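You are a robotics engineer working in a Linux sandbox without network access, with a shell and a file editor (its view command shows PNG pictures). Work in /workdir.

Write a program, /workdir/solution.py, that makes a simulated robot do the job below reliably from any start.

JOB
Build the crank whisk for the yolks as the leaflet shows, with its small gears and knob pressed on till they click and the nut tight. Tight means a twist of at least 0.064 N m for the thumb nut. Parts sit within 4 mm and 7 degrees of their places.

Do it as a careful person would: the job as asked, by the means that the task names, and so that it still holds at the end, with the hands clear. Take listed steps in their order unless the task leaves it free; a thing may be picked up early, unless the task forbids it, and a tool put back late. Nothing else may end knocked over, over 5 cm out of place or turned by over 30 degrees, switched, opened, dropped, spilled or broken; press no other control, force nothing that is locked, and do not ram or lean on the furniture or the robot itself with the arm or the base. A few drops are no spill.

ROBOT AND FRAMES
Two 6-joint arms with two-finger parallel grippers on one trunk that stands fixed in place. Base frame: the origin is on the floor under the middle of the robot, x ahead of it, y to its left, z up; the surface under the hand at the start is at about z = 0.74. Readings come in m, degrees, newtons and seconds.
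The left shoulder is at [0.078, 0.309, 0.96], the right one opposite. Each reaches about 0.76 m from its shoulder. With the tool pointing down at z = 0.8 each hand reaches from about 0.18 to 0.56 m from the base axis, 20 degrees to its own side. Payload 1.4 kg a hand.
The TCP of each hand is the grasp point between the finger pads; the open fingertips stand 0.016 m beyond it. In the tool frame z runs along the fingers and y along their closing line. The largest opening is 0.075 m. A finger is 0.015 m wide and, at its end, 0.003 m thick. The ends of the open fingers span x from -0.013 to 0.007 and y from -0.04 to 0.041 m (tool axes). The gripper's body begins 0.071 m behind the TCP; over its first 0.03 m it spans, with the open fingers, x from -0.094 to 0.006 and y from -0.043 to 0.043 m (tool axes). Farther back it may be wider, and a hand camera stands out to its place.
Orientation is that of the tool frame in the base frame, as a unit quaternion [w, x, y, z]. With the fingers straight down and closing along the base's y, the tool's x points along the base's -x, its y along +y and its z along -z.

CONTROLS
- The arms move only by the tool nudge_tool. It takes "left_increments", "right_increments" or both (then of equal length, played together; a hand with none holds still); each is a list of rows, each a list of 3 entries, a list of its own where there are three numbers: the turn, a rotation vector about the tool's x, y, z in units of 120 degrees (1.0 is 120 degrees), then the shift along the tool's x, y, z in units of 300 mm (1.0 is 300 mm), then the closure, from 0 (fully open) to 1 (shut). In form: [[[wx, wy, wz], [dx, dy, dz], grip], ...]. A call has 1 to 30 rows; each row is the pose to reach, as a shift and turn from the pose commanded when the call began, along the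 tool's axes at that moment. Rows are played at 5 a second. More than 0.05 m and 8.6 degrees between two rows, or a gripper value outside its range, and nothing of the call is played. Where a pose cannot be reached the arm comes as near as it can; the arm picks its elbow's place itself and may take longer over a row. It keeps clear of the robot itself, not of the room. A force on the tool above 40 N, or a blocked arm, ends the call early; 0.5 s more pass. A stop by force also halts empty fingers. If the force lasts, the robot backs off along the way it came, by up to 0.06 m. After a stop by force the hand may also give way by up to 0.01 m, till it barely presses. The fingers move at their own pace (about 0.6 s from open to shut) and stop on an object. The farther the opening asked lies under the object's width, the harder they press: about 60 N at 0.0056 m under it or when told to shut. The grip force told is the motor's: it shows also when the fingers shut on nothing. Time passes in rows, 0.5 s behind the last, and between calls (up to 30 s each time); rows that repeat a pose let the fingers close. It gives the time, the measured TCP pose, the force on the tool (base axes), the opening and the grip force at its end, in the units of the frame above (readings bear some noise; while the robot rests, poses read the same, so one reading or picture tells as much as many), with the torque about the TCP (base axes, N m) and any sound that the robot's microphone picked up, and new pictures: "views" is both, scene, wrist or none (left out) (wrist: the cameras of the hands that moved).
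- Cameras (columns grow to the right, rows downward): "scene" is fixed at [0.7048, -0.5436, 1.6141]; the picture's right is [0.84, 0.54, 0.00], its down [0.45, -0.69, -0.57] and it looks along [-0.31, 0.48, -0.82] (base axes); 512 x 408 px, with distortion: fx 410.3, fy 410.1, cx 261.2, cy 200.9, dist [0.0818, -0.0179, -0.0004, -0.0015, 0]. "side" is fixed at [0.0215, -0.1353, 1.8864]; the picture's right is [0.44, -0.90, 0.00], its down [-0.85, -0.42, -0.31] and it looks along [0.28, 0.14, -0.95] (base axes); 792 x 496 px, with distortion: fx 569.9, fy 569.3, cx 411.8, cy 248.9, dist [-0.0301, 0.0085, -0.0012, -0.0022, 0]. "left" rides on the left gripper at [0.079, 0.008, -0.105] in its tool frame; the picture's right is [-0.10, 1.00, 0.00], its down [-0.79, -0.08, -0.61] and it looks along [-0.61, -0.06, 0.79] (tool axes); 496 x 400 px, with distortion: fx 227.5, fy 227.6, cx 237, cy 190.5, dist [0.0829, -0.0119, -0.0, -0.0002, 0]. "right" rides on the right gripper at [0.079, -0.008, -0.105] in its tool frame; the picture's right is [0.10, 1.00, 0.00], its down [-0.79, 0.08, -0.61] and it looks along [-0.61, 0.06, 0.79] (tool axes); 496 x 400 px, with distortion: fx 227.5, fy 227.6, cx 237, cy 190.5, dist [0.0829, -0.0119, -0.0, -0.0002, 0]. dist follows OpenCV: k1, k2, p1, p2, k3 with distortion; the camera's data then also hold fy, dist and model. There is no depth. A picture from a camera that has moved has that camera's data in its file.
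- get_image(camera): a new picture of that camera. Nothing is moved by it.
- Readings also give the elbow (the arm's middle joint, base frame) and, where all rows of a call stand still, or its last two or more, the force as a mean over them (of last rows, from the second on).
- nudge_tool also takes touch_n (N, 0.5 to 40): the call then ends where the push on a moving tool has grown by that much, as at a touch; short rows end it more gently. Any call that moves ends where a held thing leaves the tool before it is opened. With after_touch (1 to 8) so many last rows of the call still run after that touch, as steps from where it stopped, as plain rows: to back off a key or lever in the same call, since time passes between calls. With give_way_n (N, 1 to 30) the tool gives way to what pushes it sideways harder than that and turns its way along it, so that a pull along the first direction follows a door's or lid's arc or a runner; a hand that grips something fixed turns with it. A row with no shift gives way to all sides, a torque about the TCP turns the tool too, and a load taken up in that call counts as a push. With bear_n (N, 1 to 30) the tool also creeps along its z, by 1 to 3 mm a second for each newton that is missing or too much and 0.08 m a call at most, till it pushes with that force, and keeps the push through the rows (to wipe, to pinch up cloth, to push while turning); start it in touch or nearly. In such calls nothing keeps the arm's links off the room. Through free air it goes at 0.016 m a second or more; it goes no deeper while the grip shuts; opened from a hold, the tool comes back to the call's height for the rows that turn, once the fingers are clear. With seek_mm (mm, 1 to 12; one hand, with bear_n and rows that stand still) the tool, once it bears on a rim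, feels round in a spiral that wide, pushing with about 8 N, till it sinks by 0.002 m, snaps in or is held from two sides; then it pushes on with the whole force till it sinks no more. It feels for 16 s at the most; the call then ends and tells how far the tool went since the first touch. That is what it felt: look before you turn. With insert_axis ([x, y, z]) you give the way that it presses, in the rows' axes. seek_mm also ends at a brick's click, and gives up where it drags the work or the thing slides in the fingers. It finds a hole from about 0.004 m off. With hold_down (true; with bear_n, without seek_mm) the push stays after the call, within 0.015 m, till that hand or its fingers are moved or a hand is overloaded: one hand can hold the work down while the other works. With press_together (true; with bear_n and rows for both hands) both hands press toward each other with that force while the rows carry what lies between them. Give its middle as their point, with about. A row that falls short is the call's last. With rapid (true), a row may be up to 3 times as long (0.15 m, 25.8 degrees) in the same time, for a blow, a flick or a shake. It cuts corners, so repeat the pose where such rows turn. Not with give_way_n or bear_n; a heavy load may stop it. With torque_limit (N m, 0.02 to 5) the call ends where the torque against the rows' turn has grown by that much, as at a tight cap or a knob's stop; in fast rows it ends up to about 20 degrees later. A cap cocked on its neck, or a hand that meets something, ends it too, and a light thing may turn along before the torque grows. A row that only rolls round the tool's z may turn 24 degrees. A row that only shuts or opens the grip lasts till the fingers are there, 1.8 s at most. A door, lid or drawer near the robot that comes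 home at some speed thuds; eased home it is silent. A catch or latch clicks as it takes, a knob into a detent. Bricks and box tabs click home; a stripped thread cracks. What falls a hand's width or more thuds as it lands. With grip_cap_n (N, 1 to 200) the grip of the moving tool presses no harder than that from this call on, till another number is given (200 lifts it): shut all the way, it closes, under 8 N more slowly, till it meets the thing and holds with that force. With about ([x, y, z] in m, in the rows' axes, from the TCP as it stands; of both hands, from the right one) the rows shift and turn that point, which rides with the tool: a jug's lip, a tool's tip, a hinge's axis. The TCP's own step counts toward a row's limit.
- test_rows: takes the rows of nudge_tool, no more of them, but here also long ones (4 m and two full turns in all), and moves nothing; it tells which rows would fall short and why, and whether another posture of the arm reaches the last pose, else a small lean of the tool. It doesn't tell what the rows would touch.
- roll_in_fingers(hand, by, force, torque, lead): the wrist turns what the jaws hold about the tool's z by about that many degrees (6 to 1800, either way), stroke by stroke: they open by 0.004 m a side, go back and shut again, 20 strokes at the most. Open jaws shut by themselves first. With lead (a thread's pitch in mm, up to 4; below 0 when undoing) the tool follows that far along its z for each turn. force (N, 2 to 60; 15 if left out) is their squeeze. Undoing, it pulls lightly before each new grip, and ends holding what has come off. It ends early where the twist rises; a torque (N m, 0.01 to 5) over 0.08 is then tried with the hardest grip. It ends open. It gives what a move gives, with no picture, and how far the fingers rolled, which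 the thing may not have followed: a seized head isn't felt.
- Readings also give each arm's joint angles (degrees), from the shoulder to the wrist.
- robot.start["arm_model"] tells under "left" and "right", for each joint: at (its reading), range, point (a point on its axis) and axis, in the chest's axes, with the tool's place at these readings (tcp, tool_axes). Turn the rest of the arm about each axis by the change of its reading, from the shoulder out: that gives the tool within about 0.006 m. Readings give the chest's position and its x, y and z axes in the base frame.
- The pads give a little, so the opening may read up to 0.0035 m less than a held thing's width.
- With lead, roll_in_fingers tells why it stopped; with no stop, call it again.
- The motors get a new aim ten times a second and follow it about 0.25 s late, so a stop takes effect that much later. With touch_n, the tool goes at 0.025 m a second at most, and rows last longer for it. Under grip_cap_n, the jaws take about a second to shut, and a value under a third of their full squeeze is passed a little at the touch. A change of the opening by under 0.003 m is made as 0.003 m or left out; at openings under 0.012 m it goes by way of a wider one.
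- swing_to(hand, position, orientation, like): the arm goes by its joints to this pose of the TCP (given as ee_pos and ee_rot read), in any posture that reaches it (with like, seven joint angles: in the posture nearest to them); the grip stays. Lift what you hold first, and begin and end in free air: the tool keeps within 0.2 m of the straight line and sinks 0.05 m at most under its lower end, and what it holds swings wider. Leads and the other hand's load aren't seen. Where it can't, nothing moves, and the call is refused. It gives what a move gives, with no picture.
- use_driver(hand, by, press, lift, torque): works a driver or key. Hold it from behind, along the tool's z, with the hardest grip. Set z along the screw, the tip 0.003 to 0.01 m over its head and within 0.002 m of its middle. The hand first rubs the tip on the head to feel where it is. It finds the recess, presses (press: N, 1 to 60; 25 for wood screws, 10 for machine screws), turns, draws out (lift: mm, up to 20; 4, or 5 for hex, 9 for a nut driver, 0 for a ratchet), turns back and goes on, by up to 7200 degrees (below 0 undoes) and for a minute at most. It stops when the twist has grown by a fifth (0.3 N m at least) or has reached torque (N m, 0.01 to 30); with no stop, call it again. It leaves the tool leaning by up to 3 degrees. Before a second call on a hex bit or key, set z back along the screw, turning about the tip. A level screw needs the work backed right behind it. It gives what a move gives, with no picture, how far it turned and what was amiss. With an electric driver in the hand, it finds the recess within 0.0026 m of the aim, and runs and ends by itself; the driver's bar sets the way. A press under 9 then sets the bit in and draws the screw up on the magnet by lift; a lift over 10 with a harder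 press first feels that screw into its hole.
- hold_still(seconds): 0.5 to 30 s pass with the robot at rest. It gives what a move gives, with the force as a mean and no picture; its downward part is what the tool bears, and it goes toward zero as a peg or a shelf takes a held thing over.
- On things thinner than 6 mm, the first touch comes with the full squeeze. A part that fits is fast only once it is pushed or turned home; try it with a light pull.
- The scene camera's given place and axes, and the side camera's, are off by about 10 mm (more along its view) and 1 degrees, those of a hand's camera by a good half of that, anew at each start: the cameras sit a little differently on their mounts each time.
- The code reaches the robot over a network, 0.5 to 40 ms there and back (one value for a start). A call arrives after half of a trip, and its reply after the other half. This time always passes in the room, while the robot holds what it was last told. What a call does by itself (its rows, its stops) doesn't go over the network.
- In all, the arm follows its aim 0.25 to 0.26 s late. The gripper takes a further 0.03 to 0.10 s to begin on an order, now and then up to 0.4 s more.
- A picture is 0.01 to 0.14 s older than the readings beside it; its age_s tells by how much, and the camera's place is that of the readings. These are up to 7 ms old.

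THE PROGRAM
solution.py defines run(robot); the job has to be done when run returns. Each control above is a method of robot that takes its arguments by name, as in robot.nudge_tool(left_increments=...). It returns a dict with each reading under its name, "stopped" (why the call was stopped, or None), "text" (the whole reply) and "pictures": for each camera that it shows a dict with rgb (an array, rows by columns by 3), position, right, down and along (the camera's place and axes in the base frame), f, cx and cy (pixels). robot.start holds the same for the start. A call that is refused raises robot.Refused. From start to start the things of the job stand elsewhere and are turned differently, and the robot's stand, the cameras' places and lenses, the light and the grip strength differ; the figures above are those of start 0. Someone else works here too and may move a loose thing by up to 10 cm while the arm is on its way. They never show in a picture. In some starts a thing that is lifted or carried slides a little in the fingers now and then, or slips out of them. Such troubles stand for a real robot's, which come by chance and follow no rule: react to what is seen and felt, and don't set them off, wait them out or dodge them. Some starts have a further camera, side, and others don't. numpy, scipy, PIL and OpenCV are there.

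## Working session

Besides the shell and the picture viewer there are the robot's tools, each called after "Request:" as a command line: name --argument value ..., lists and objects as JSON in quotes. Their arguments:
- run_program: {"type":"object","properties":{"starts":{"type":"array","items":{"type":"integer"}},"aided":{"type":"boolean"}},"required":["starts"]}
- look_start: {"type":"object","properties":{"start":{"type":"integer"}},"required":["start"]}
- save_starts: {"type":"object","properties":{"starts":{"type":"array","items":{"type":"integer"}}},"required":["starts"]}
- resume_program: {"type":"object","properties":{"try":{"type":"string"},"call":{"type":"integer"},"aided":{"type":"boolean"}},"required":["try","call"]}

Start 0 reads:
time_s: 0.0
left_ee_pos: [0.2847, 0.4301, 0.9781]
left_ee_rot: [0.001, -0.002, 1.0, 0.007]
left_force: [-0.2, -0.4, 0.6]
left_wrist_torque: [0.0, 0.01, -0.03]
left_finger_gap: 0.075
left_finger_force: 0.0
left_joint angles: [-25.5, 5.3, 0.0, 99.4, 74.9, 90.7, -25.3]
left_elbow: [0.1001, 0.319, 1.2231]
right_ee_pos: [0.2889, -0.1678, 0.9815]
right_ee_rot: [0.002, -0.001, 1.0, 0.003]
right_force: [0.8, 0.6, -0.7]
right_wrist_torque: [0.03, 0.02, -0.02]
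right_finger_gap: 0.075
right_finger_force: 0.0
right_joint angles: [25.7, 6.5, 0.0, 97.4, 75.8, 89.8, 25.6]
right_elbow: [0.1051, -0.2781, 1.2222]
chest position: [0.0, 0.0001, 0.9599]
chest axes: [[1.0, 0.0004, 0.0], [-0.0004, 1.0, 0.0], [0.0, 0.0, 1.0]]
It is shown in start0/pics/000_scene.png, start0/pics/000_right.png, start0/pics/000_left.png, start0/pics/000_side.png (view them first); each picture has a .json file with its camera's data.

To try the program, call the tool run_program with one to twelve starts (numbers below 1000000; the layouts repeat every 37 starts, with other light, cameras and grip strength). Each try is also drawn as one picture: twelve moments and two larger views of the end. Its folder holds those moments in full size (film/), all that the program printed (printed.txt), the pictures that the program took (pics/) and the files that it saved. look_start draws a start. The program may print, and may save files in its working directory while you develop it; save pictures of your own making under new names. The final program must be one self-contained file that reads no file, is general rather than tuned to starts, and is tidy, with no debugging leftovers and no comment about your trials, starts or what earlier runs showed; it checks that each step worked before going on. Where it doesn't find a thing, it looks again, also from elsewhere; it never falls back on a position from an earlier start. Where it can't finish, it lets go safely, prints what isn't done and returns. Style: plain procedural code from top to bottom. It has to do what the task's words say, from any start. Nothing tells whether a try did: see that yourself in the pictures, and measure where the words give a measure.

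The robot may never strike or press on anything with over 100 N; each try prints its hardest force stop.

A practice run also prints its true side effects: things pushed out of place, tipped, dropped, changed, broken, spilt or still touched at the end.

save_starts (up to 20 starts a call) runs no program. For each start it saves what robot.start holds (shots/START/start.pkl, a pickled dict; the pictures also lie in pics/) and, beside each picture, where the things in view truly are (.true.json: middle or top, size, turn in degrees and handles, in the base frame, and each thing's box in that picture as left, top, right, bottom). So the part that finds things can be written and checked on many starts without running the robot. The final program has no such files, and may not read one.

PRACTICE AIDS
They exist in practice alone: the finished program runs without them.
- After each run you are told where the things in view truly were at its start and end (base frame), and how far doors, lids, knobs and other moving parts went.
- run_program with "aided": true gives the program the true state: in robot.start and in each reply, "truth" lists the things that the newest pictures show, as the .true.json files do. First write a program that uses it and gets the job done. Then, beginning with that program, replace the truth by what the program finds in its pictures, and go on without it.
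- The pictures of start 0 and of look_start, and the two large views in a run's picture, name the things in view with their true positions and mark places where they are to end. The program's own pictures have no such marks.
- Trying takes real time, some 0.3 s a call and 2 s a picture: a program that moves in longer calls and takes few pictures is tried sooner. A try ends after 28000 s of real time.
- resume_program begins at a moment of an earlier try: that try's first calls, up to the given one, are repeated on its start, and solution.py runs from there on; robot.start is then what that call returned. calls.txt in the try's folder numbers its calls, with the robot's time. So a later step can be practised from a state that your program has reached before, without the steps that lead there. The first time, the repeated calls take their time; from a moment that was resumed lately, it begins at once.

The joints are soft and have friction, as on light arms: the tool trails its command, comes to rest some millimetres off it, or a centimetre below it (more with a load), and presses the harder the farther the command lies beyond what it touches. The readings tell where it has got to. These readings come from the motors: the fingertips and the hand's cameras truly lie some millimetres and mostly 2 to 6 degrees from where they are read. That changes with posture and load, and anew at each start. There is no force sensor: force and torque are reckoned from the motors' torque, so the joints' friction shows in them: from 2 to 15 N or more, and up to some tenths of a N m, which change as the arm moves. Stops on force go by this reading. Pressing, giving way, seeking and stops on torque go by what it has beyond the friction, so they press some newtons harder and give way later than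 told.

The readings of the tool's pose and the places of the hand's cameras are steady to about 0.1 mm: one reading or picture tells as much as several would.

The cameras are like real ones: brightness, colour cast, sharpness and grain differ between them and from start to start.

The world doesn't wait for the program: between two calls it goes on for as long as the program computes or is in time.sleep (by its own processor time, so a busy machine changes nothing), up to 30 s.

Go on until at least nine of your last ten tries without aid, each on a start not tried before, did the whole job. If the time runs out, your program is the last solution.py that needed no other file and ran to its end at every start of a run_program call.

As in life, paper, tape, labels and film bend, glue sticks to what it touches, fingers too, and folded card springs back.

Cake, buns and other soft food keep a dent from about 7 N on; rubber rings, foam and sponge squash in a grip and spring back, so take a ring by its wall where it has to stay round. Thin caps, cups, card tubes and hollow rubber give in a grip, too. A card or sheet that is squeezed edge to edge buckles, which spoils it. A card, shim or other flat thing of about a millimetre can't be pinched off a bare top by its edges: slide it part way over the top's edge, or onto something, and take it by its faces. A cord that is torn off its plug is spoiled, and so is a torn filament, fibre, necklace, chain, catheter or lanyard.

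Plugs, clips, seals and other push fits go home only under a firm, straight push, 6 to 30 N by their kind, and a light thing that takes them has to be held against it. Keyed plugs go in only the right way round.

```bash
cd /workdir && ls -laR . | head -100 && nproc && free -g
```

```text
.:
total 16
drwxr-xr-x  4 agent agent 4096 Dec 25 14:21 .
drwxr-xr-x 22 root  root  4096 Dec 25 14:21 ..
drwxr-xr-x  2 agent agent 4096 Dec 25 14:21 pics
drwxr-xr-x  3 agent agent 4096 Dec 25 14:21 start0

./pics:
total 8
drwxr-xr-x 2 agent agent 4096 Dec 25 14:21 .
drwxr-xr-x 4 agent agent 4096 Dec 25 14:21 ..

./start0:
total 12
drwxr-xr-x 3 agent agent 4096 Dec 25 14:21 .
drwxr-xr-x 4 agent agent 4096 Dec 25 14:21 ..
drwxr-xr-x 2 agent agent 4096 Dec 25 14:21 pics

./start0/pics:
total 1368
drwxr-xr-x 2 agent agent   4096 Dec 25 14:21 .
drwxr-xr-x 3 agent agent   4096 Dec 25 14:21 ..
-rw-r--r-- 1 agent agent    272 Jan  1  1970 000_left.json
-rw-r--r-- 1 agent agent 249687 Jan  1  1970 000_left.png
-rw-r--r-- 1 agent agent    274 Jan  1  1970 000_right.json
-rw-r--r-- 1 agent agent 279688 Jan  1  1970 000_right.png
-rw-r--r-- 1 agent agent    275 Jan  1  1970 000_scene.json
-rw-r--r-- 1 agent agent 304564 Jan  1  1970 000_scene.png
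-rw-r--r-- 1 agent agent    279 Jan  1  1970 000_side.json
-rw-r--r-- 1 agent agent 534520 Jan  1  1970 000_side.png
2
               total        used        free      shared  buff/cache   available
Mem:               3           0           3           0           0           3
Swap:              0           0           0
```

View /workdir/start0/pics/000_scene.png

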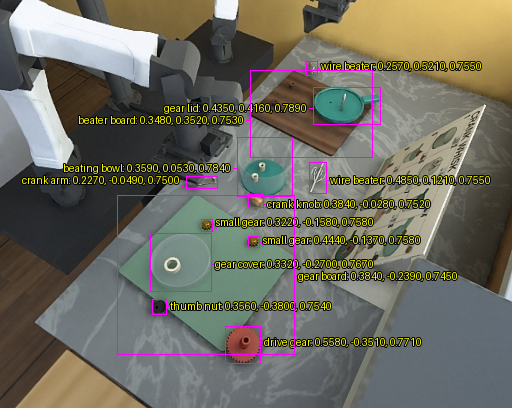

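View /workdir/start0/pics/000_right.png

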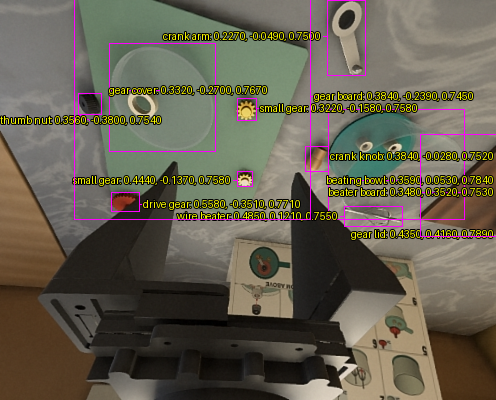

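View /workdir/start0/pics/000_left.png

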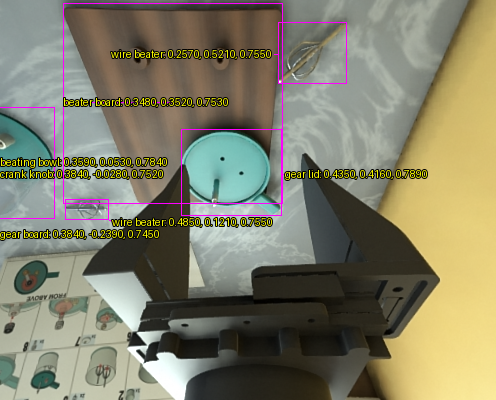

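View /workdir/start0/pics/000_side.png

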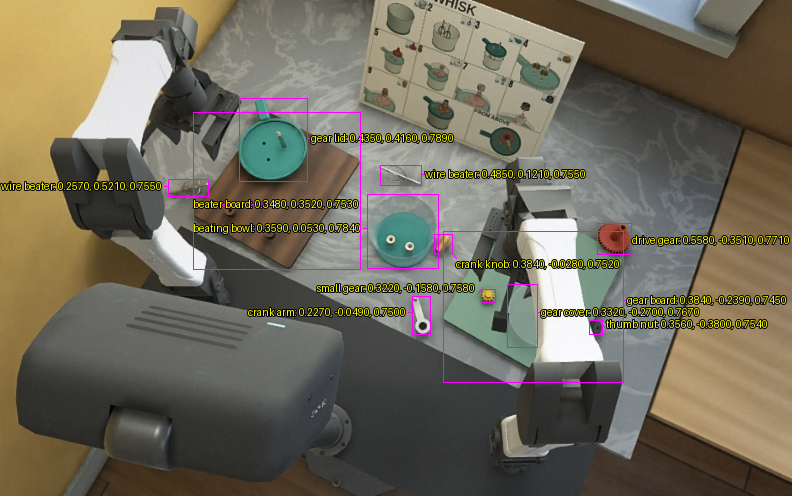

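Request:
save_starts --starts '[0,1,2,3,4,5,6,7,8,9,10,11,12,13,14,15,16,17,18,19]'

```text
shots/0: start.pkl, pics/000_scene.true.json, pics/000_right.true.json, pics/000_left.true.json, pics/000_side.true.json
shots/1: start.pkl, pics/000_scene.true.json, pics/000_right.true.json, pics/000_left.true.json, pics/000_side.true.json
shots/2: start.pkl, pics/000_scene.true.json, pics/000_right.true.json, pics/000_left.true.json, pics/000_side.true.json
shots/3: start.pkl, pics/000_scene.true.json, pics/000_right.true.json, pics/000_left.true.json, pics/000_side.true.json
shots/4: start.pkl, pics/000_scene.true.json, pics/000_right.true.json, pics/000_left.true.json, pics/000_side.true.json
shots/5: start.pkl, pics/000_scene.true.json, pics/000_right.true.json, pics/000_left.true.json, pics/000_side.true.json
shots/6: start.pkl, pics/000_scene.true.json, pics/000_right.true.json, pics/000_left.true.json, pics/000_side.true.json
shots/7: start.pkl, pics/000_scene.true.json, pics/000_right.true.json, pics/000_left.true.json, pics/000_side.true.json
shots/8: start.pkl, pics/000_scene.true.json, pics/000_right.true.json, pics/000_left.true.json, pics/000_side.true.json
shots/9: start.pkl, pics/000_scene.true.json, pics/000_right.true.json, pics/000_left.true.json, pics/000_side.true.json
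shots/10: start.pkl, pics/000_scene.true.json, pics/000_right.true.json, pics/000_left.true.json, pics/000_side.true.json
shots/11: start.pkl, pics/000_scene.true.json, pics/000_right.true.json, pics/000_left.true.json, pics/000_side.true.json
shots/12: start.pkl, pics/000_scene.true.json, pics/000_right.true.json, pics/000_left.true.json, pics/000_side.true.json
shots/13: start.pkl, pics/000_scene.true.json, pics/000_right.true.json, pics/000_left.true.json, pics/000_side.true.json
shots/14: start.pkl, pics/000_scene.true.json, pics/000_right.true.json, pics/000_left.true.json, pics/000_side.true.json
shots/15: start.pkl, pics/000_scene.true.json, pics/000_right.true.json, pics/000_left.true.json, pics/000_side.true.json
shots/16: start.pkl, pics/000_scene.true.json, pics/000_right.true.json, pics/000_left.true.json, pics/000_side.true.json
shots/17: start.pkl, pics/000_scene.true.json, pics/000_right.true.json, pics/000_left.true.json, pics/000_side.true.json
shots/18: start.pkl, pics/000_scene.true.json, pics/000_right.true.json, pics/000_left.true.json, pics/000_side.true.json
shots/19: start.pkl, pics/000_scene.true.json, pics/000_right.true.json, pics/000_left.true.json, pics/000_side.true.json
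```

```bash
cd /workdir && cat start0/pics/*.json; echo; python3 -c "
import numpy, scipy, cv2, PIL, sys
print(sys.version, numpy.__version__, scipy.__version__, cv2.__version__, PIL.__version__)
"; pip list 2>/dev/null
```

```text
{"position": [0.205, 0.4362, 1.083], "right": [0.0935, 0.9956, 0.0128], "down": [0.7869, -0.0818, 0.6117], "along": [0.6101, -0.047, -0.791], "f": 227.5, "cx": 237.0, "cy": 190.5, "fy": 227.6, "dist": [0.0829, -0.0119, -0.0, -0.0002, 0], "model": "radial", "age_s": 0.042}{"position": [0.2095, -0.176, 1.0858], "right": [-0.1009, 0.9949, 0.0049], "down": [0.7852, 0.0766, 0.6145], "along": [0.611, 0.0659, -0.7889], "f": 227.5, "cx": 237.0, "cy": 190.5, "fy": 227.6, "dist": [0.0829, -0.0119, -0.0, -0.0002, 0], "model": "radial", "age_s": 0.013}{"position": [0.7048, -0.5436, 1.6141], "right": [0.8404, 0.542, 0.0], "down": [0.4466, -0.6926, -0.5664], "along": [-0.307, 0.476, -0.8241], "f": 410.3, "cx": 261.2, "cy": 200.9, "fy": 410.1, "dist": [0.0818, -0.0179, -0.0004, -0.0015, 0], "model": "radial", "age_s": 0.064}{"position": [0.0215, -0.1353, 1.8864], "right": [0.4377, -0.8991, 0.0], "down": [-0.8543, -0.4159, -0.3117], "along": [0.2802, 0.1364, -0.9502], "f": 569.9, "cx": 411.8, "cy": 248.9, "fy": 569.3, "dist": [-0.0301, 0.0085, -0.0012, -0.0022, 0], "model": "radial", "age_s": 0.052}
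3.13.15 (main, Aug  5 2026, 12:25:43) [GCC 15.3.0] 2.3.5 1.16.1 4.12.0 12.3.0
```

Request:
save_starts --starts '[20,21,22,23,24,25,26,27,28,29,30,31,32,33,34,35,36,37,38,39]'

```text
shots/20: start.pkl, pics/000_scene.true.json, pics/000_right.true.json, pics/000_left.true.json, pics/000_side.true.json
shots/21: start.pkl, pics/000_scene.true.json, pics/000_right.true.json, pics/000_left.true.json, pics/000_side.true.json
shots/22: start.pkl, pics/000_scene.true.json, pics/000_right.true.json, pics/000_left.true.json, pics/000_side.true.json
shots/23: start.pkl, pics/000_scene.true.json, pics/000_right.true.json, pics/000_left.true.json, pics/000_side.true.json
shots/24: start.pkl, pics/000_scene.true.json, pics/000_right.true.json, pics/000_left.true.json, pics/000_side.true.json
shots/25: start.pkl, pics/000_scene.true.json, pics/000_right.true.json, pics/000_left.true.json, pics/000_side.true.json
shots/26: start.pkl, pics/000_scene.true.json, pics/000_right.true.json, pics/000_left.true.json, pics/000_side.true.json
shots/27: start.pkl, pics/000_scene.true.json, pics/000_right.true.json, pics/000_left.true.json, pics/000_side.true.json
shots/28: start.pkl, pics/000_scene.true.json, pics/000_right.true.json, pics/000_left.true.json, pics/000_side.true.json
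shots/29: start.pkl, pics/000_scene.true.json, pics/000_right.true.json, pics/000_left.true.json, pics/000_side.true.json
shots/30: start.pkl, pics/000_scene.true.json, pics/000_right.true.json, pics/000_left.true.json, pics/000_side.true.json
shots/31: start.pkl, pics/000_scene.true.json, pics/000_right.true.json, pics/000_left.true.json, pics/000_side.true.json
shots/32: start.pkl, pics/000_scene.true.json, pics/000_right.true.json, pics/000_left.true.json, pics/000_side.true.json
shots/33: start.pkl, pics/000_scene.true.json, pics/000_right.true.json, pics/000_left.true.json, pics/000_side.true.json
shots/34: start.pkl, pics/000_scene.true.json, pics/000_right.true.json, pics/000_left.true.json, pics/000_side.true.json
shots/35: start.pkl, pics/000_scene.true.json, pics/000_right.true.json, pics/000_left.true.json, pics/000_side.true.json
shots/36: start.pkl, pics/000_scene.true.json, pics/000_right.true.json, pics/000_left.true.json, pics/000_side.true.json
shots/37: start.pkl, pics/000_scene.true.json, pics/000_right.true.json, pics/000_left.true.json, pics/000_side.true.json
shots/38: start.pkl, pics/000_scene.true.json, pics/000_right.true.json, pics/000_left.true.json, pics/000_side.true.json
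shots/39: start.pkl, pics/000_scene.true.json, pics/000_right.true.json, pics/000_left.true.json, pics/000_side.true.json
```

```bash
cd /workdir && ls -R shots/0; cat shots/0/pics/000_side.true.json; echo; python3 -c "
import pickle
s=pickle.load(open('shots/0/start.pkl','rb'))
for k,v in s.items():
    if k=='pictures':
        for c,p in v.items(): print(c,{a:(b if a!='rgb' else b.shape) for a,b in p.items()})
    else: print(k,':',v)
"
```

```text
shots/0:
pics
start.pkl

shots/0/pics:
000_left.json
000_left.png
000_left.true.json
000_right.json
000_right.png
000_right.true.json
000_scene.json
000_scene.png
000_scene.true.json
000_side.json
000_side.png
000_side.true.json
{"time_s": 0.0, "things": [{"name": "beating bowl", "centre": [0.359, 0.053, 0.784], "size": [0.141, 0.141, 0.088], "yaw": -85.0, "tilt": 0, "foot_top_z": [0.74, 0.828], "box": [367, 194, 438, 268]}, {"name": "wire beater", "centre": [0.257, 0.521, 0.755], "size": [0.04, 0.035, 0.098], "yaw": -172.0, "tilt": 105, "foot_top_z": [0.717, 0.792], "box": [168, 179, 208, 196]}, {"name": "wire beater", "centre": [0.485, 0.121, 0.755], "size": [0.04, 0.035, 0.098], "yaw": 7.0, "tilt": 105, "foot_top_z": [0.726, 0.784], "box": [380, 165, 421, 185]}, {"name": "gear lid", "centre": [0.435, 0.416, 0.789], "size": [0.202, 0.149, 0.079], "yaw": -136.0, "tilt": 0, "foot_top_z": [0.75, 0.829], "handles": [[0.49, 0.468, 0.768]], "box": [239, 98, 307, 181]}, {"name": "drive gear", "centre": [0.558, -0.351, 0.771], "size": [0.067, 0.067, 0.052], "yaw": 93.0, "tilt": 10, "foot_top_z": [0.739, 0.803], "box": [597, 223, 631, 254]}, {"name": "gear cover", "centre": [0.332, -0.27, 0.767], "size": [0.135, 0.135, 0.035], "yaw": 175.0, "tilt": 0, "foot_top_z": [0.75, 0.785], "box": [507, 284, 537, 347]}, {"name": "crank arm",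 "centre": [0.227, -0.049, 0.75], "size": [0.08, 0.03, 0.02], "yaw": 41.0, "tilt": 0, "foot_top_z": [0.74, 0.76], "box": [412, 296, 430, 334]}, {"name": "small gear", "centre": [0.444, -0.137, 0.758], "size": [0.023, 0.023, 0.016], "yaw": -70.0, "tilt": 0, "foot_top_z": [0.75, 0.766]}, {"name": "small gear", "centre": [0.322, -0.158, 0.758], "size": [0.023, 0.023, 0.016], "yaw": 130.0, "tilt": 0, "foot_top_z": [0.75, 0.766], "box": [481, 289, 495, 302]}, {"name": "thumb nut", "centre": [0.356, -0.38, 0.754], "size": [0.027, 0.027, 0.015], "yaw": 8.0, "tilt": 36, "foot_top_z": [0.738, 0.77], "box": [589, 320, 602, 334]}, {"name": "crank knob", "centre": [0.384, -0.028, 0.752], "size": [0.025, 0.025, 0.038], "yaw": -107.0, "tilt": 82, "foot_top_z": [0.732, 0.772], "box": [434, 234, 452, 253]}, {"name": "beater board", "centre": [0.348, 0.352, 0.753], "size": [0.25, 0.29, 0.026], "yaw": -94.0, "tilt": 0, "foot_top_z": [0.74, 0.766], "box": [193, 112, 360, 269]}, {"name": "gear board", "centre": [0.384, -0.239, 0.745], "size": [0.27, 0.31, 0.01], "yaw": -94.0, "tilt": 0, "foot_top_z": [0.74, 0.75], "box": [443, 231, 623, 382]}]}
stopped : None
text : time_s: 0.0
left_ee_pos: [0.2847, 0.4301, 0.9781]
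left_ee_rot: [0.001, -0.002, 1.0, 0.007]
left_force: [-0.2, -0.4, 0.6]
left_wrist_torque: [0.0, 0.01, -0.03]
left_finger_gap: 0.075
left_finger_force: 0.0
left_joint angles: [-25.5, 5.3, 0.0, 99.4, 74.9, 90.7, -25.3]
left_elbow: [0.1001, 0.319, 1.2231]
right_ee_pos: [0.2889, -0.1678, 0.9815]
right_ee_rot: [0.002, -0.001, 1.0, 0.003]
right_force: [0.8, 0.6, -0.7]
right_wrist_torque: [0.03, 0.02, -0.02]
right_finger_gap: 0.075
right_finger_force: 0.0
right_joint angles: [25.7, 6.5, 0.0, 97.4, 75.8, 89.8, 25.6]
right_elbow: [0.1051, -0.2781, 1.2222]
chest position: [0.0, 0.0001, 0.9599]
chest axes: [[1.0, 0.0004, 0.0], [-0.0004, 1.0, 0.0], [0.0, 0.0, 1.0]]
time_s : 0.0
left_ee_pos : [0.2847, 0.4301, 0.9781]
left_ee_rot : [0.001, -0.002, 1.0, 0.007]
left_force : [-0.2, -0.4, 0.6]
left_wrist_torque : [0.0, 0.01, -0.03]
left_finger_gap : 0.075
left_finger_force : 0.0
left_joint angles : [-25.5, 5.3, 0.0, 99.4, 74.9, 90.7, -25.3]
left_elbow : [0.1001, 0.319, 1.2231]
right_ee_pos : [0.2889, -0.1678, 0.9815]
right_ee_rot : [0.002, -0.001, 1.0, 0.003]
right_force : [0.8, 0.6, -0.7]
right_wrist_torque : [0.03, 0.02, -0.02]
right_finger_gap : 0.075
right_finger_force : 0.0
right_joint angles : [25.7, 6.5, 0.0, 97.4, 75.8, 89.8, 25.6]
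right_elbow : [0.1051, -0.2781, 1.2222]
chest position : [0.0, 0.0001, 0.9599]
chest axes : [[1.0, 0.0004, 0.0], [-0.0004, 1.0, 0.0], [0.0, 0.0, 1.0]]
scene {'position': array([ 0.7048, -0.5436,  1.6141]), 'right': array([0.8404, 0.542 , 0.    ]), 'down': array([ 0.4466, -0.6926, -0.5664]), 'along': array([-0.307 ,  0.476 , -0.8241]), 'f': 410.3, 'cx': 261.2, 'cy': 200.9, 'fy': 410.1, 'dist': array([ 0.0818, -0.0179, -0.0004, -0.0015,  0.    ]), 'model': 'radial', 'age_s': 0.064, 'rgb': (408, 512, 3)}
right {'position': array([ 0.2095, -0.176 ,  1.0858]), 'right': array([-0.1009,  0.9949,  0.0049]), 'down': array([0.7852, 0.0766, 0.6145]), 'along': array([ 0.611 ,  0.0659, -0.7889]), 'f': 227.5, 'cx': 237.0, 'cy': 190.5, 'fy': 227.6, 'dist': array([ 0.0829, -0.0119, -0.    , -0.0002,  0.    ]), 'model': 'radial', 'age_s': 0.013, 'rgb': (400, 496, 3)}
left {'position': array([0.205 , 0.4362, 1.083 ]), 'right': array([0.0935, 0.9956, 0.0128]), 'down': array([ 0.7869, -0.0818,  0.6117]), 'along': array([ 0.6101, -0.047 , -0.791 ]), 'f': 227.5, 'cx': 237.0, 'cy': 190.5, 'fy': 227.6, 'dist': array([ 0.0829, -0.0119, -0.    , -0.0002,  0.    ]), 'model': 'radial', 'age_s': 0.042, 'rgb': (400, 496, 3)}
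side {'position': array([ 0.0215, -0.1353,  1.8864]), 'right': array([ 0.4377, -0.8991,  0.    ]), 'down': array([-0.8543, -0.4159, -0.3117]), 'along': array([ 0.2802,  0.1364, -0.9502]), 'f': 569.9, 'cx': 411.8, 'cy': 248.9, 'fy': 569.3, 'dist': array([-0.0301,  0.0085, -0.0012, -0.0022,  0.    ]), 'model': 'radial', 'age_s': 0.052, 'rgb': (496, 792, 3)}
arm_model : {'left': {'at': [-25.46, 5.33, 0.0, 99.38, 74.87, 90.68, -25.34], 'range': [[-148.0, 173.0], [-88.0, 118.0], [0.0, 0.0], [2.0, 175.0], [-88.0, 88.0], [2.0, 178.0], [-118.0, 118.0]], 'point': [[0.06, 0.3, -0.0409], [0.0781, 0.3086, 0.0], [0.0781, 0.3086, 0.0], [0.1002, 0.3191, 0.2629], [0.3279, 0.4275, 0.2587], [0.3641, 0.4448, 0.185], [0.3285, 0.4283, 0.1494]], 'axis': [[0.0, 0.0, -1.0], [-0.4299, 0.9029, 0.0], [0.0, 0.0, 0.0], [-0.4299, 0.9029, 0.0], [-0.4299, 0.9029, 0.0], [0.9028, 0.4299, 0.0073], [-0.0015, -0.0138, 0.9999]], 'slides': [False, False, False, False, False, False, False], 'tcp': [0.2847, 0.43, 0.0183], 'tool_axes': [[-1.0, -0.0022, -0.0016], [-0.0023, 0.9999, 0.0138], [0.0015, 0.0138, -0.9999]]}, 'right': {'at': [25.74, 6.45, 0.0, 97.43, 75.82, 89.78, 25.61], 'range': [[-148.0, 173.0], [-88.0, 118.0], [0.0, 0.0], [2.0, 175.0], [-88.0, 88.0], [2.0, 178.0], [-118.0, 118.0]], 'point': [[0.06, -0.3, -0.0409], [0.078, -0.2913, 0.0], [0.078, -0.2913, 0.0], [0.1047, -0.2784, 0.2623], [0.3319, -0.1689, 0.2618], [0.3679, -0.1516, 0.188], [0.3324, -0.1685, 0.1525]], 'axis': [[0.0, 0.0, 1.0], [-0.4342, 0.9008, 0.0], [0.0, 0.0, 0.0], [-0.4342, 0.9008, 0.0], [-0.4342, 0.9008, 0.0], [-0.9008, -0.4342, -0.0052], [0.003, 0.0058, -1.0]], 'slides': [False, False, False, False, False, False, False], 'tcp': [0.2888, -0.1679, 0.0214], 'tool_axes': [[-1.0, -0.0022, -0.003], [-0.0022, 1.0, 0.0058], [0.003, 0.0058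, -1.0]]}}
```

```bash
cd /workdir && mkdir -p tmp && python3 -c "
from PIL import Image
im=Image.open('shots/0/pics/000_side.png').crop((340,0,600,190)).resize((1560,1140),Image.LANCZOS); im.save('tmp/a.png')
import cv2,numpy as np
ims=[cv2.imread(f'shots/{i}/pics/000_scene.png') for i in range(12)]
print([i.shape for i in ims])
ims=[cv2.resize(i,(512,408)) for i in ims]
cv2.imwrite('tmp/b.png',np.vstack([np.hstack(ims[r*4:r*4+4]) for r in range(3)]))
"
python3 - <<'E'
import pickle,json
for i in range(40):
    s=pickle.load(open(f'/workdir/shots/{i}/start.pkl','rb'))
    print(i,[ (k,s[k]['rgb'].shape[:2],round(s[k]['f'])) for k in ('scene','side','left','right') if k in s], s['scene']['position'], s['side']['position'] if 'side' in s else None, s['left_ee_pos'], s['right_ee_pos'], s['chest position'])
E
```

```text
[(408, 512, 3), (408, 512, 3), (408, 512, 3), (408, 512, 3), (408, 512, 3), (408, 512, 3), (408, 512, 3), (408, 512, 3), (408, 512, 3), (408, 512, 3), (408, 512, 3), (408, 512, 3)]Traceback (most recent call last):
  File "<stdin>", line 4, in <module>
KeyError: 'scene'
```

View /workdir/tmp/a.png

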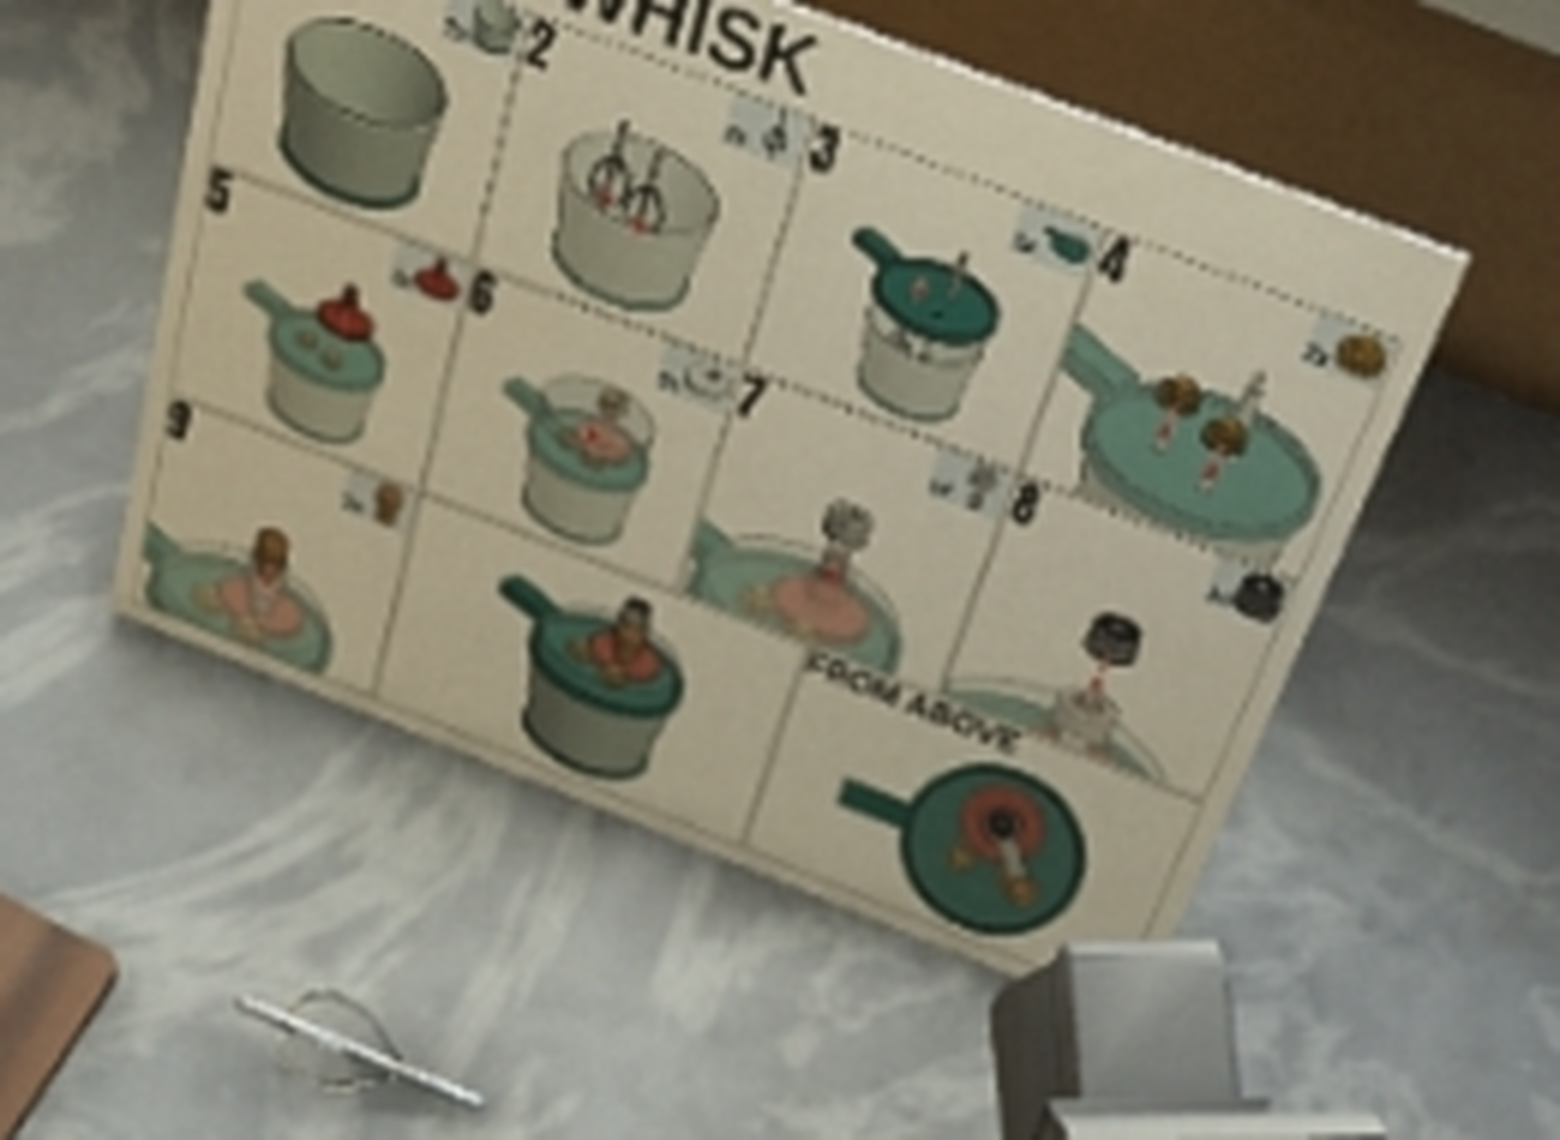

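View /workdir/tmp/b.png

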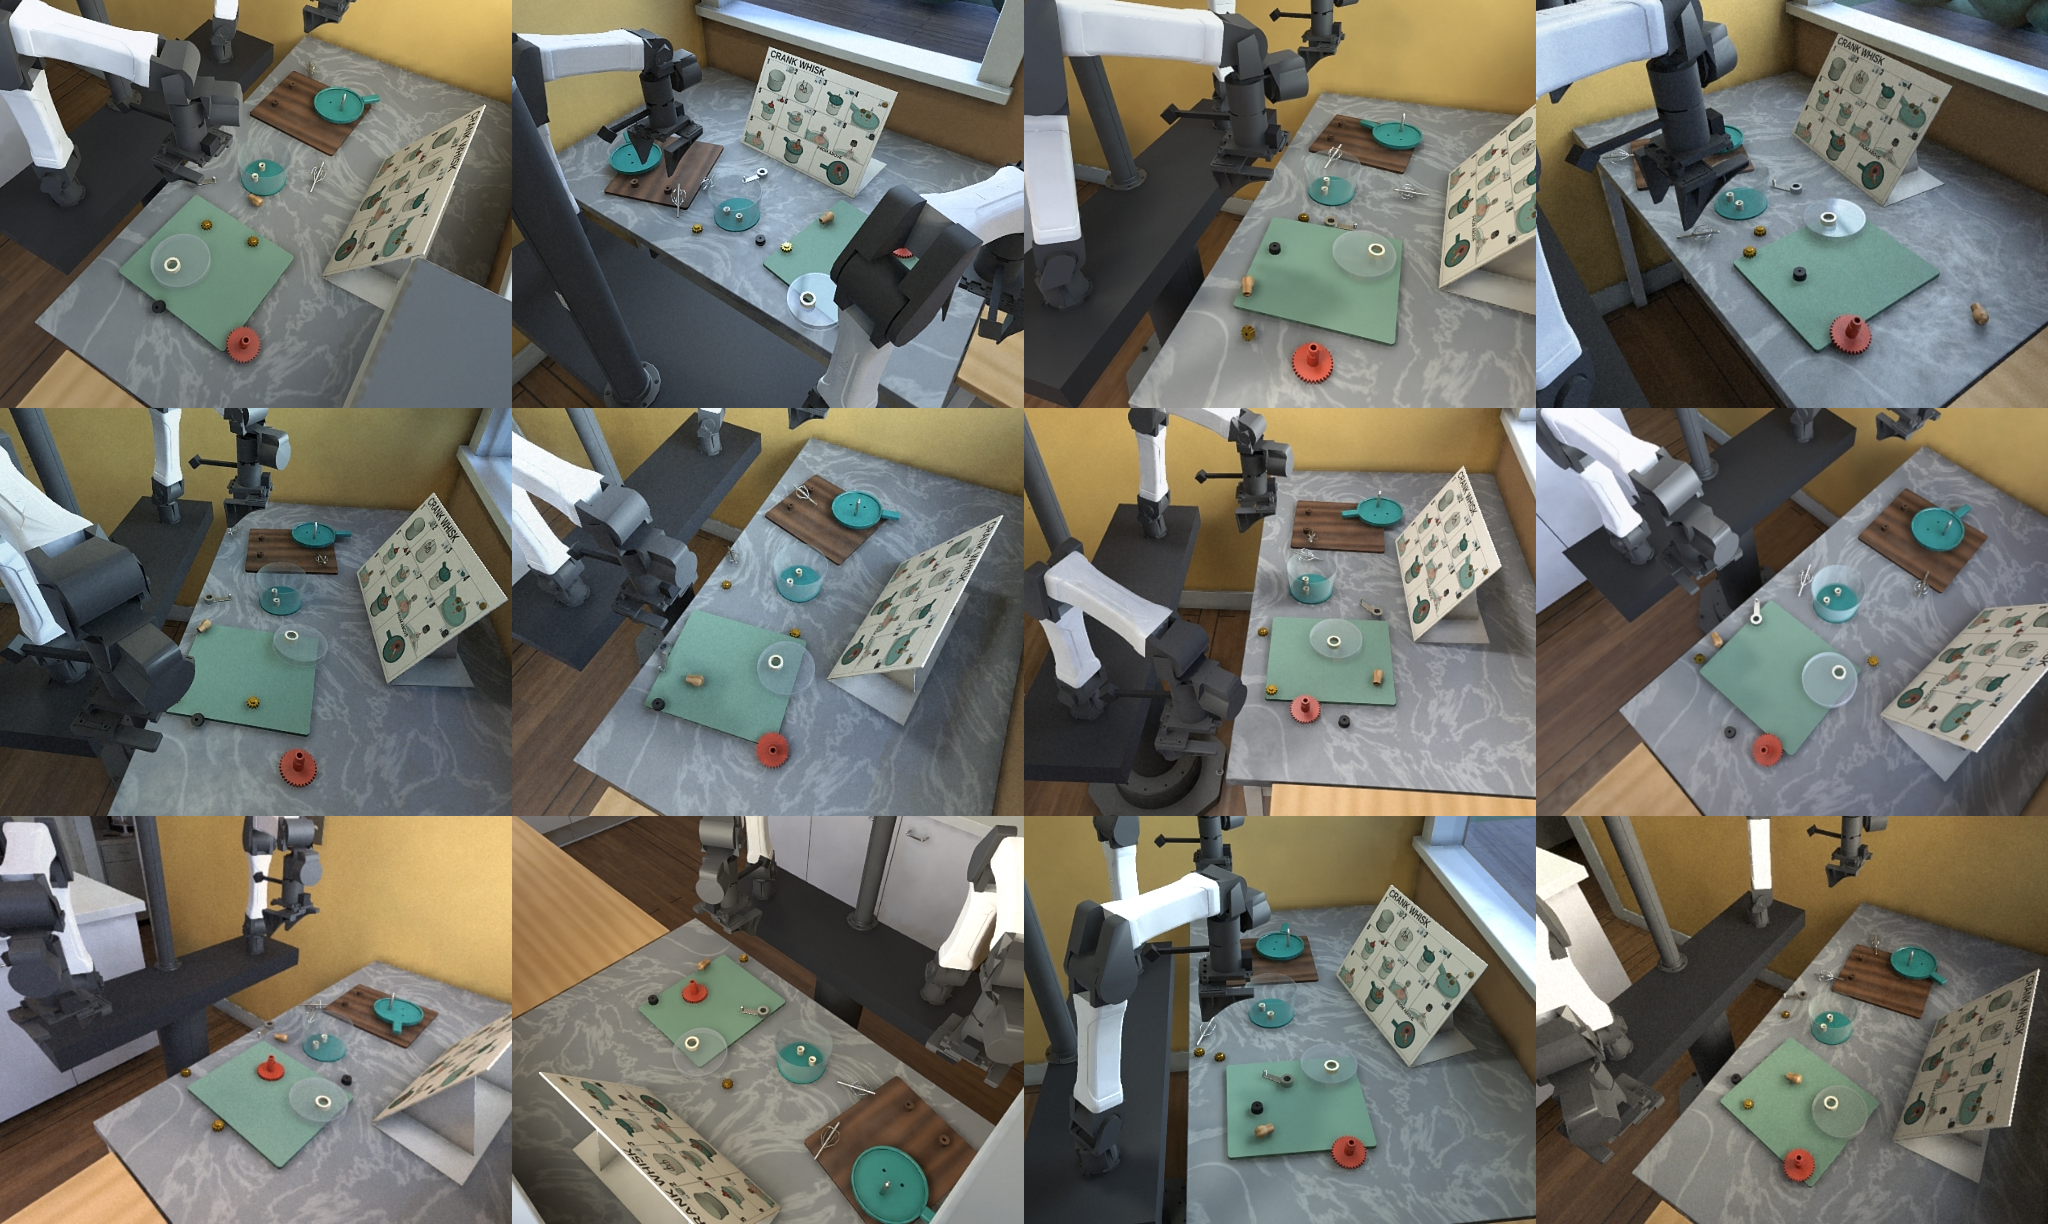

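```bash
cd /workdir && python3 - <<'E'
import pickle,json,glob
import numpy as np
from collections import defaultdict
for i in range(40):
    s=pickle.load(open(f'/workdir/shots/{i}/start.pkl','rb'))
    P=s['pictures']
    print(i,[ (k,P[k]['rgb'].shape[:2],round(P[k]['f'])) for k in ('scene','side','left','right') if k in P], P['scene']['position'].round(2), P['side']['position'].round(2) if 'side' in P else None, np.round(s['left_ee_pos'],2), np.round(s['right_ee_pos'],2), s['chest position'])
E
```

```text
0 [('scene', (408, 512), 410), ('side', (496, 792), 570), ('left', (400, 496), 228), ('right', (400, 496), 228)] [ 0.7  -0.54  1.61] [ 0.02 -0.14  1.89] [0.28 0.43 0.98] [ 0.29 -0.17  0.98] [0.0, 0.0001, 0.9599]
1 [('scene', (408, 512), 439), ('side', (496, 792), 573), ('left', (400, 496), 228), ('right', (400, 496), 228)] [-0.18 -0.36  1.59] [ 0.67 -0.64  1.5 ] [0.29 0.26 0.98] [ 0.3  -0.41  0.98] [-0.0, -0.0002, 0.9601]
2 [('scene', (408, 512), 401), ('side', (496, 792), 661), ('left', (400, 496), 228), ('right', (400, 496), 228)] [ 0.55 -0.6   1.41] [0.   0.07 2.16] [0.24 0.49 0.98] [ 0.26 -0.07  0.98] [0.0001, -0.0002, 0.9601]
3 [('scene', (408, 512), 498), ('side', (496, 792), 483), ('left', (400, 496), 228), ('right', (400, 496), 228)] [ 0.1  -0.71  1.43] [ 0.76 -0.77  1.43] [0.27 0.45 0.98] [ 0.28 -0.18  1.03] [0.0001, 0.0002, 0.96]
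4 [('scene', (408, 512), 376), ('side', (496, 792), 580), ('left', (400, 496), 228), ('right', (400, 496), 228)] [ 0.51 -0.73  1.47] [ 0.15 -0.3   1.81] [0.3  0.14 0.98] [ 0.26 -0.46  1.  ] [0.0002, -0.0, 0.96]
5 [('scene', (408, 512), 397), ('side', (496, 792), 661), ('left', (400, 496), 228), ('right', (400, 496), 228)] [ 0.72 -0.56  1.64] [-0.33 -1.02  1.38] [0.3  0.39 0.98] [ 0.3  -0.3   0.98] [0.0002, 0.0002, 0.9602]
6 [('scene', (408, 512), 547), ('side', (496, 792), 661), ('left', (400, 496), 228), ('right', (400, 496), 228)] [ 0.52 -0.93  1.81] [-0.16 -1.64  2.22] [0.33 0.21 0.98] [ 0.29 -0.43  0.98] [-0.0001, 0.0001, 0.9599]
7 [('scene', (408, 512), 398), ('side', (496, 792), 470), ('left', (400, 496), 228), ('right', (400, 496), 228)] [ 0.77 -0.45  1.73] [ 0.13 -0.46  1.73] [0.31 0.37 0.98] [ 0.29 -0.26  1.03] [0.0002, 0.0, 0.96]
8 [('scene', (408, 512), 358), ('side', (496, 792), 661), ('left', (400, 496), 228), ('right', (400, 496), 228)] [ 0.96 -0.57  1.38] [ 0.04 -0.7   1.91] [0.28 0.18 1.03] [ 0.28 -0.43  0.98] [-0.0001, -0.0001, 0.9602]
9 [('scene', (408, 512), 426), ('side', (496, 792), 530), ('left', (400, 496), 228), ('right', (400, 496), 228)] [0.86 0.52 1.67] [ 0.21 -0.47  1.67] [0.27 0.45 0.98] [ 0.31 -0.13  0.98] [0.0001, 0.0001, 0.9599]
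10 [('scene', (408, 512), 547), ('side', (496, 792), 509), ('left', (400, 496), 228), ('right', (400, 496), 228)] [ 0.3  -0.94  1.67] [ 0.79 -0.31  1.67] [0.25 0.47 1.  ] [ 0.26 -0.08  1.02] [-0.0001, -0.0, 0.9601]
11 [('scene', (408, 512), 365), ('side', (496, 792), 530), ('left', (400, 496), 228), ('right', (400, 496), 228)] [ 0.72 -0.52  1.62] [0.17 0.11 1.87] [0.25 0.48 0.98] [ 0.28 -0.44  0.98] [0.0, 0.0001, 0.9599]
12 [('scene', (408, 512), 475), ('side', (496, 792), 574), ('left', (400, 496), 228), ('right', (400, 496), 228)] [ 0.85 -0.73  1.39] [ 0.12 -0.03  1.84] [0.25 0.48 0.98] [ 0.27 -0.44  1.02] [0.0001, 0.0002, 0.9601]
13 [('scene', (408, 512), 482), ('side', (496, 792), 574), ('left', (400, 496), 228), ('right', (400, 496), 228)] [ 0.58 -0.72  1.51] [0.2  0.09 1.92] [0.3  0.14 1.03] [ 0.26 -0.46  1.02] [0.0, -0.0002, 0.96]
14 [('scene', (408, 512), 426), ('side', (496, 792), 661), ('left', (400, 496), 228), ('right', (400, 496), 228)] [ 0.93 -0.13  1.66] [-0.08  0.07  2.16] [0.31 0.25 1.03] [ 0.26 -0.07  0.98] [0.0001, 0.0001, 0.96]
15 [('scene', (408, 512), 510), ('side', (496, 792), 532), ('left', (400, 496), 228), ('right', (400, 496), 228)] [ 0.21 -0.45  1.76] [ 0.96 -0.33  1.67] [0.24 0.49 0.98] [ 0.28 -0.43  0.98] [0.0001, -0.0, 0.9597]
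16 [('scene', (408, 512), 547), ('side', (496, 792), 661), ('left', (400, 496), 228), ('right', (400, 496), 228)] [ 0.84 -0.86  1.76] [ 0.05 -0.89  1.76] [0.27 0.06 0.98] [ 0.32 -0.23  0.98] [-0.0, -0.0001, 0.9604]
17 [('scene', (408, 512), 547), ('side', (496, 792), 661), ('left', (400, 496), 228), ('right', (400, 496), 228)] [ 0.33 -1.01  1.56] [-0.25 -1.24  1.75] [0.3  0.15 0.98] [ 0.32 -0.1   0.98] [-0.0, -0.0001, 0.96]
18 [('scene', (408, 512), 388), ('side', (496, 792), 602), ('left', (400, 496), 228), ('right', (400, 496), 228)] [ 0.43 -0.56  1.65] [1.02 0.55 1.65] [0.28 0.27 1.02] [ 0.3  -0.39  1.  ] [0.0, -0.0002, 0.96]
19 [('scene', (408, 512), 450), ('side', (496, 792), 574), ('left', (400, 496), 228), ('right', (400, 496), 228)] [ 0.35 -0.59  1.66] [ 1.02 -0.06  1.66] [0.25 0.11 1.03] [ 0.25 -0.47  1.02] [-0.0, -0.0003, 0.96]
20 [('scene', (408, 512), 403), ('side', (496, 792), 642), ('left', (400, 496), 228), ('right', (400, 496), 228)] [ 0.71 -0.72  1.44] [ 0.04 -0.72  1.44] [0.29 0.43 0.98] [ 0.29 -0.16  0.98] [-0.0001, 0.0001, 0.9601]
21 [('scene', (408, 512), 492), ('side', (496, 792), 661), ('left', (400, 496), 228), ('right', (400, 496), 228)] [0.89 0.56 1.66] [-0.37 -0.85  2.2 ] [0.25 0.11 1.03] [ 0.29 -0.16  0.98] [-0.0, -0.0, 0.9601]
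22 [('scene', (408, 512), 533), ('side', (496, 792), 661), ('left', (400, 496), 228), ('right', (400, 496), 228)] [ 0.97 -0.49  2.06] [-0.15 -0.46  2.06] [0.26 0.07 0.98] [ 0.32 -0.23  1.  ] [0.0002, 0.0002, 0.96]
23 [('scene', (408, 512), 547), ('side', (496, 792), 467), ('left', (400, 496), 228), ('right', (400, 496), 228)] [ 0.68 -0.97  1.64] [ 0.21 -0.08  1.88] [0.28 0.44 0.98] [ 0.31 -0.14  0.98] [0.0001, -0.0002, 0.9599]
24 [('scene', (408, 512), 427), ('side', (496, 792), 645), ('left', (400, 496), 228), ('right', (400, 496), 228)] [ 0.66 -0.53  1.72] [ 0.08 -0.73  1.97] [0.26 0.07 0.98] [ 0.25 -0.48  0.98] [0.0, -0.0, 0.96]
25 [('scene', (408, 512), 382), ('side', (496, 792), 661), ('left', (400, 496), 228), ('right', (400, 496), 228)] [ 0.74 -0.58  1.61] [ 0.04 -0.16  1.87] [0.29 0.17 0.98] [ 0.27 -0.45  1.01] [-0.0, -0.0, 0.96]
26 [('scene', (408, 512), 513), ('side', (496, 792), 551), ('left', (400, 496), 228), ('right', (400, 496), 228)] [ 0.11 -0.42  1.74] [0.91 0.41 1.73] [0.25 0.47 0.98] [ 0.27 -0.45  1.01] [-0.0001, -0.0001, 0.96]
27 [('scene', (408, 512), 452), ('side', (496, 792), 470), ('left', (400, 496), 228), ('right', (400, 496), 228)] [ 0.91 -0.35  1.69] [-0.02 -0.41  1.69] [0.26 0.46 0.98] [ 0.26 -0.46  0.98] [0.0003, 0.0, 0.9599]
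28 [('scene', (408, 512), 400), ('side', (496, 792), 431), ('left', (400, 496), 228), ('right', (400, 496), 228)] [ 0.84 -0.37  1.63] [ 0.21 -0.25  1.84] [0.26 0.47 0.98] [ 0.3  -0.16  0.98] [0.0001, -0.0, 0.96]
29 [('scene', (408, 512), 408), ('side', (496, 792), 661), ('left', (400, 496), 228), ('right', (400, 496), 228)] [ 0.74 -0.56  1.48] [-0.44 -0.73  2.12] [0.24 0.49 1.  ] [ 0.31 -0.13  0.98] [0.0001, -0.0, 0.9601]
30 [('scene', (408, 512), 540), ('side', (496, 792), 538), ('left', (400, 496), 228), ('right', (400, 496), 228)] [ 0.57 -0.74  1.52] [ 0.25 -0.17  1.86] [0.26 0.46 0.98] [ 0.26 -0.46  0.98] [-0.0, 0.0001, 0.9599]
31 [('scene', (408, 512), 511), ('side', (496, 792), 544), ('left', (400, 496), 228), ('right', (400, 496), 228)] [ 0.28 -0.58  1.69] [ 0.93 -0.34  1.69] [0.28 0.44 0.98] [ 0.24 -0.48  0.98] [0.0002, -0.0001, 0.96]
32 [('scene', (408, 512), 390), ('side', (496, 792), 661), ('left', (400, 496), 228), ('right', (400, 496), 228)] [ 0.53 -0.36  1.69] [0.12 0.08 2.19] [0.31 0.24 1.03] [ 0.27 -0.05  1.01] [-0.0, -0.0, 0.96]
33 [('scene', (408, 512), 547), ('side', (496, 792), 648), ('left', (400, 496), 228), ('right', (400, 496), 228)] [ 0.74 -1.07  1.76] [ 0.09 -0.22  1.91] [0.29 0.42 1.01] [ 0.23 -0.5   1.02] [-0.0002, -0.0, 0.9599]
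34 [('scene', (408, 512), 398), ('side', (496, 792), 661), ('left', (400, 496), 228), ('right', (400, 496), 228)] [0.92 0.51 1.69] [-0.32 -0.33  1.96] [0.23 0.49 0.98] [ 0.32 -0.1   0.98] [-0.0001, -0.0, 0.9599]
35 [('scene', (408, 512), 456), ('side', (496, 792), 661), ('left', (400, 496), 228), ('right', (400, 496), 228)] [ 0.87 -0.02  1.68] [ 0.03 -0.85  1.12] [0.31 0.13 0.98] [ 0.31 -0.13  0.98] [0.0002, -0.0002, 0.9601]
36 [('scene', (408, 512), 547), ('side', (496, 792), 497), ('left', (400, 496), 228), ('right', (400, 496), 228)] [ 0.33 -0.9   1.71] [0.82 0.6  1.65] [0.29 0.26 0.98] [ 0.27 -0.03  0.98] [0.0001, -0.0001, 0.96]
37 [('scene', (408, 512), 547), ('side', (496, 792), 574), ('left', (400, 496), 228), ('right', (400, 496), 228)] [-0.24 -1.2   2.02] [0.09 0.23 1.92] [0.28 0.43 1.01] [ 0.32 -0.24  0.98] [0.0, 0.0001, 0.96]
38 [('scene', (408, 512), 423), ('side', (496, 792), 661), ('left', (400, 496), 228), ('right', (400, 496), 228)] [ 0.66 -0.59  1.43] [0.14 0.08 1.87] [0.3  0.26 0.98] [ 0.27 -0.06  1.  ] [0.0, -0.0001, 0.9602]
39 [('scene', (408, 512), 412), ('side', (496, 792), 661), ('left', (400, 496), 228), ('right', (400, 496), 228)] [ 0.65 -0.46  1.55] [-0.05 -0.94  1.36] [0.29 0.16 1.02] [ 0.27 -0.07  1.02] [0.0001, 0.0001, 0.9601]
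```

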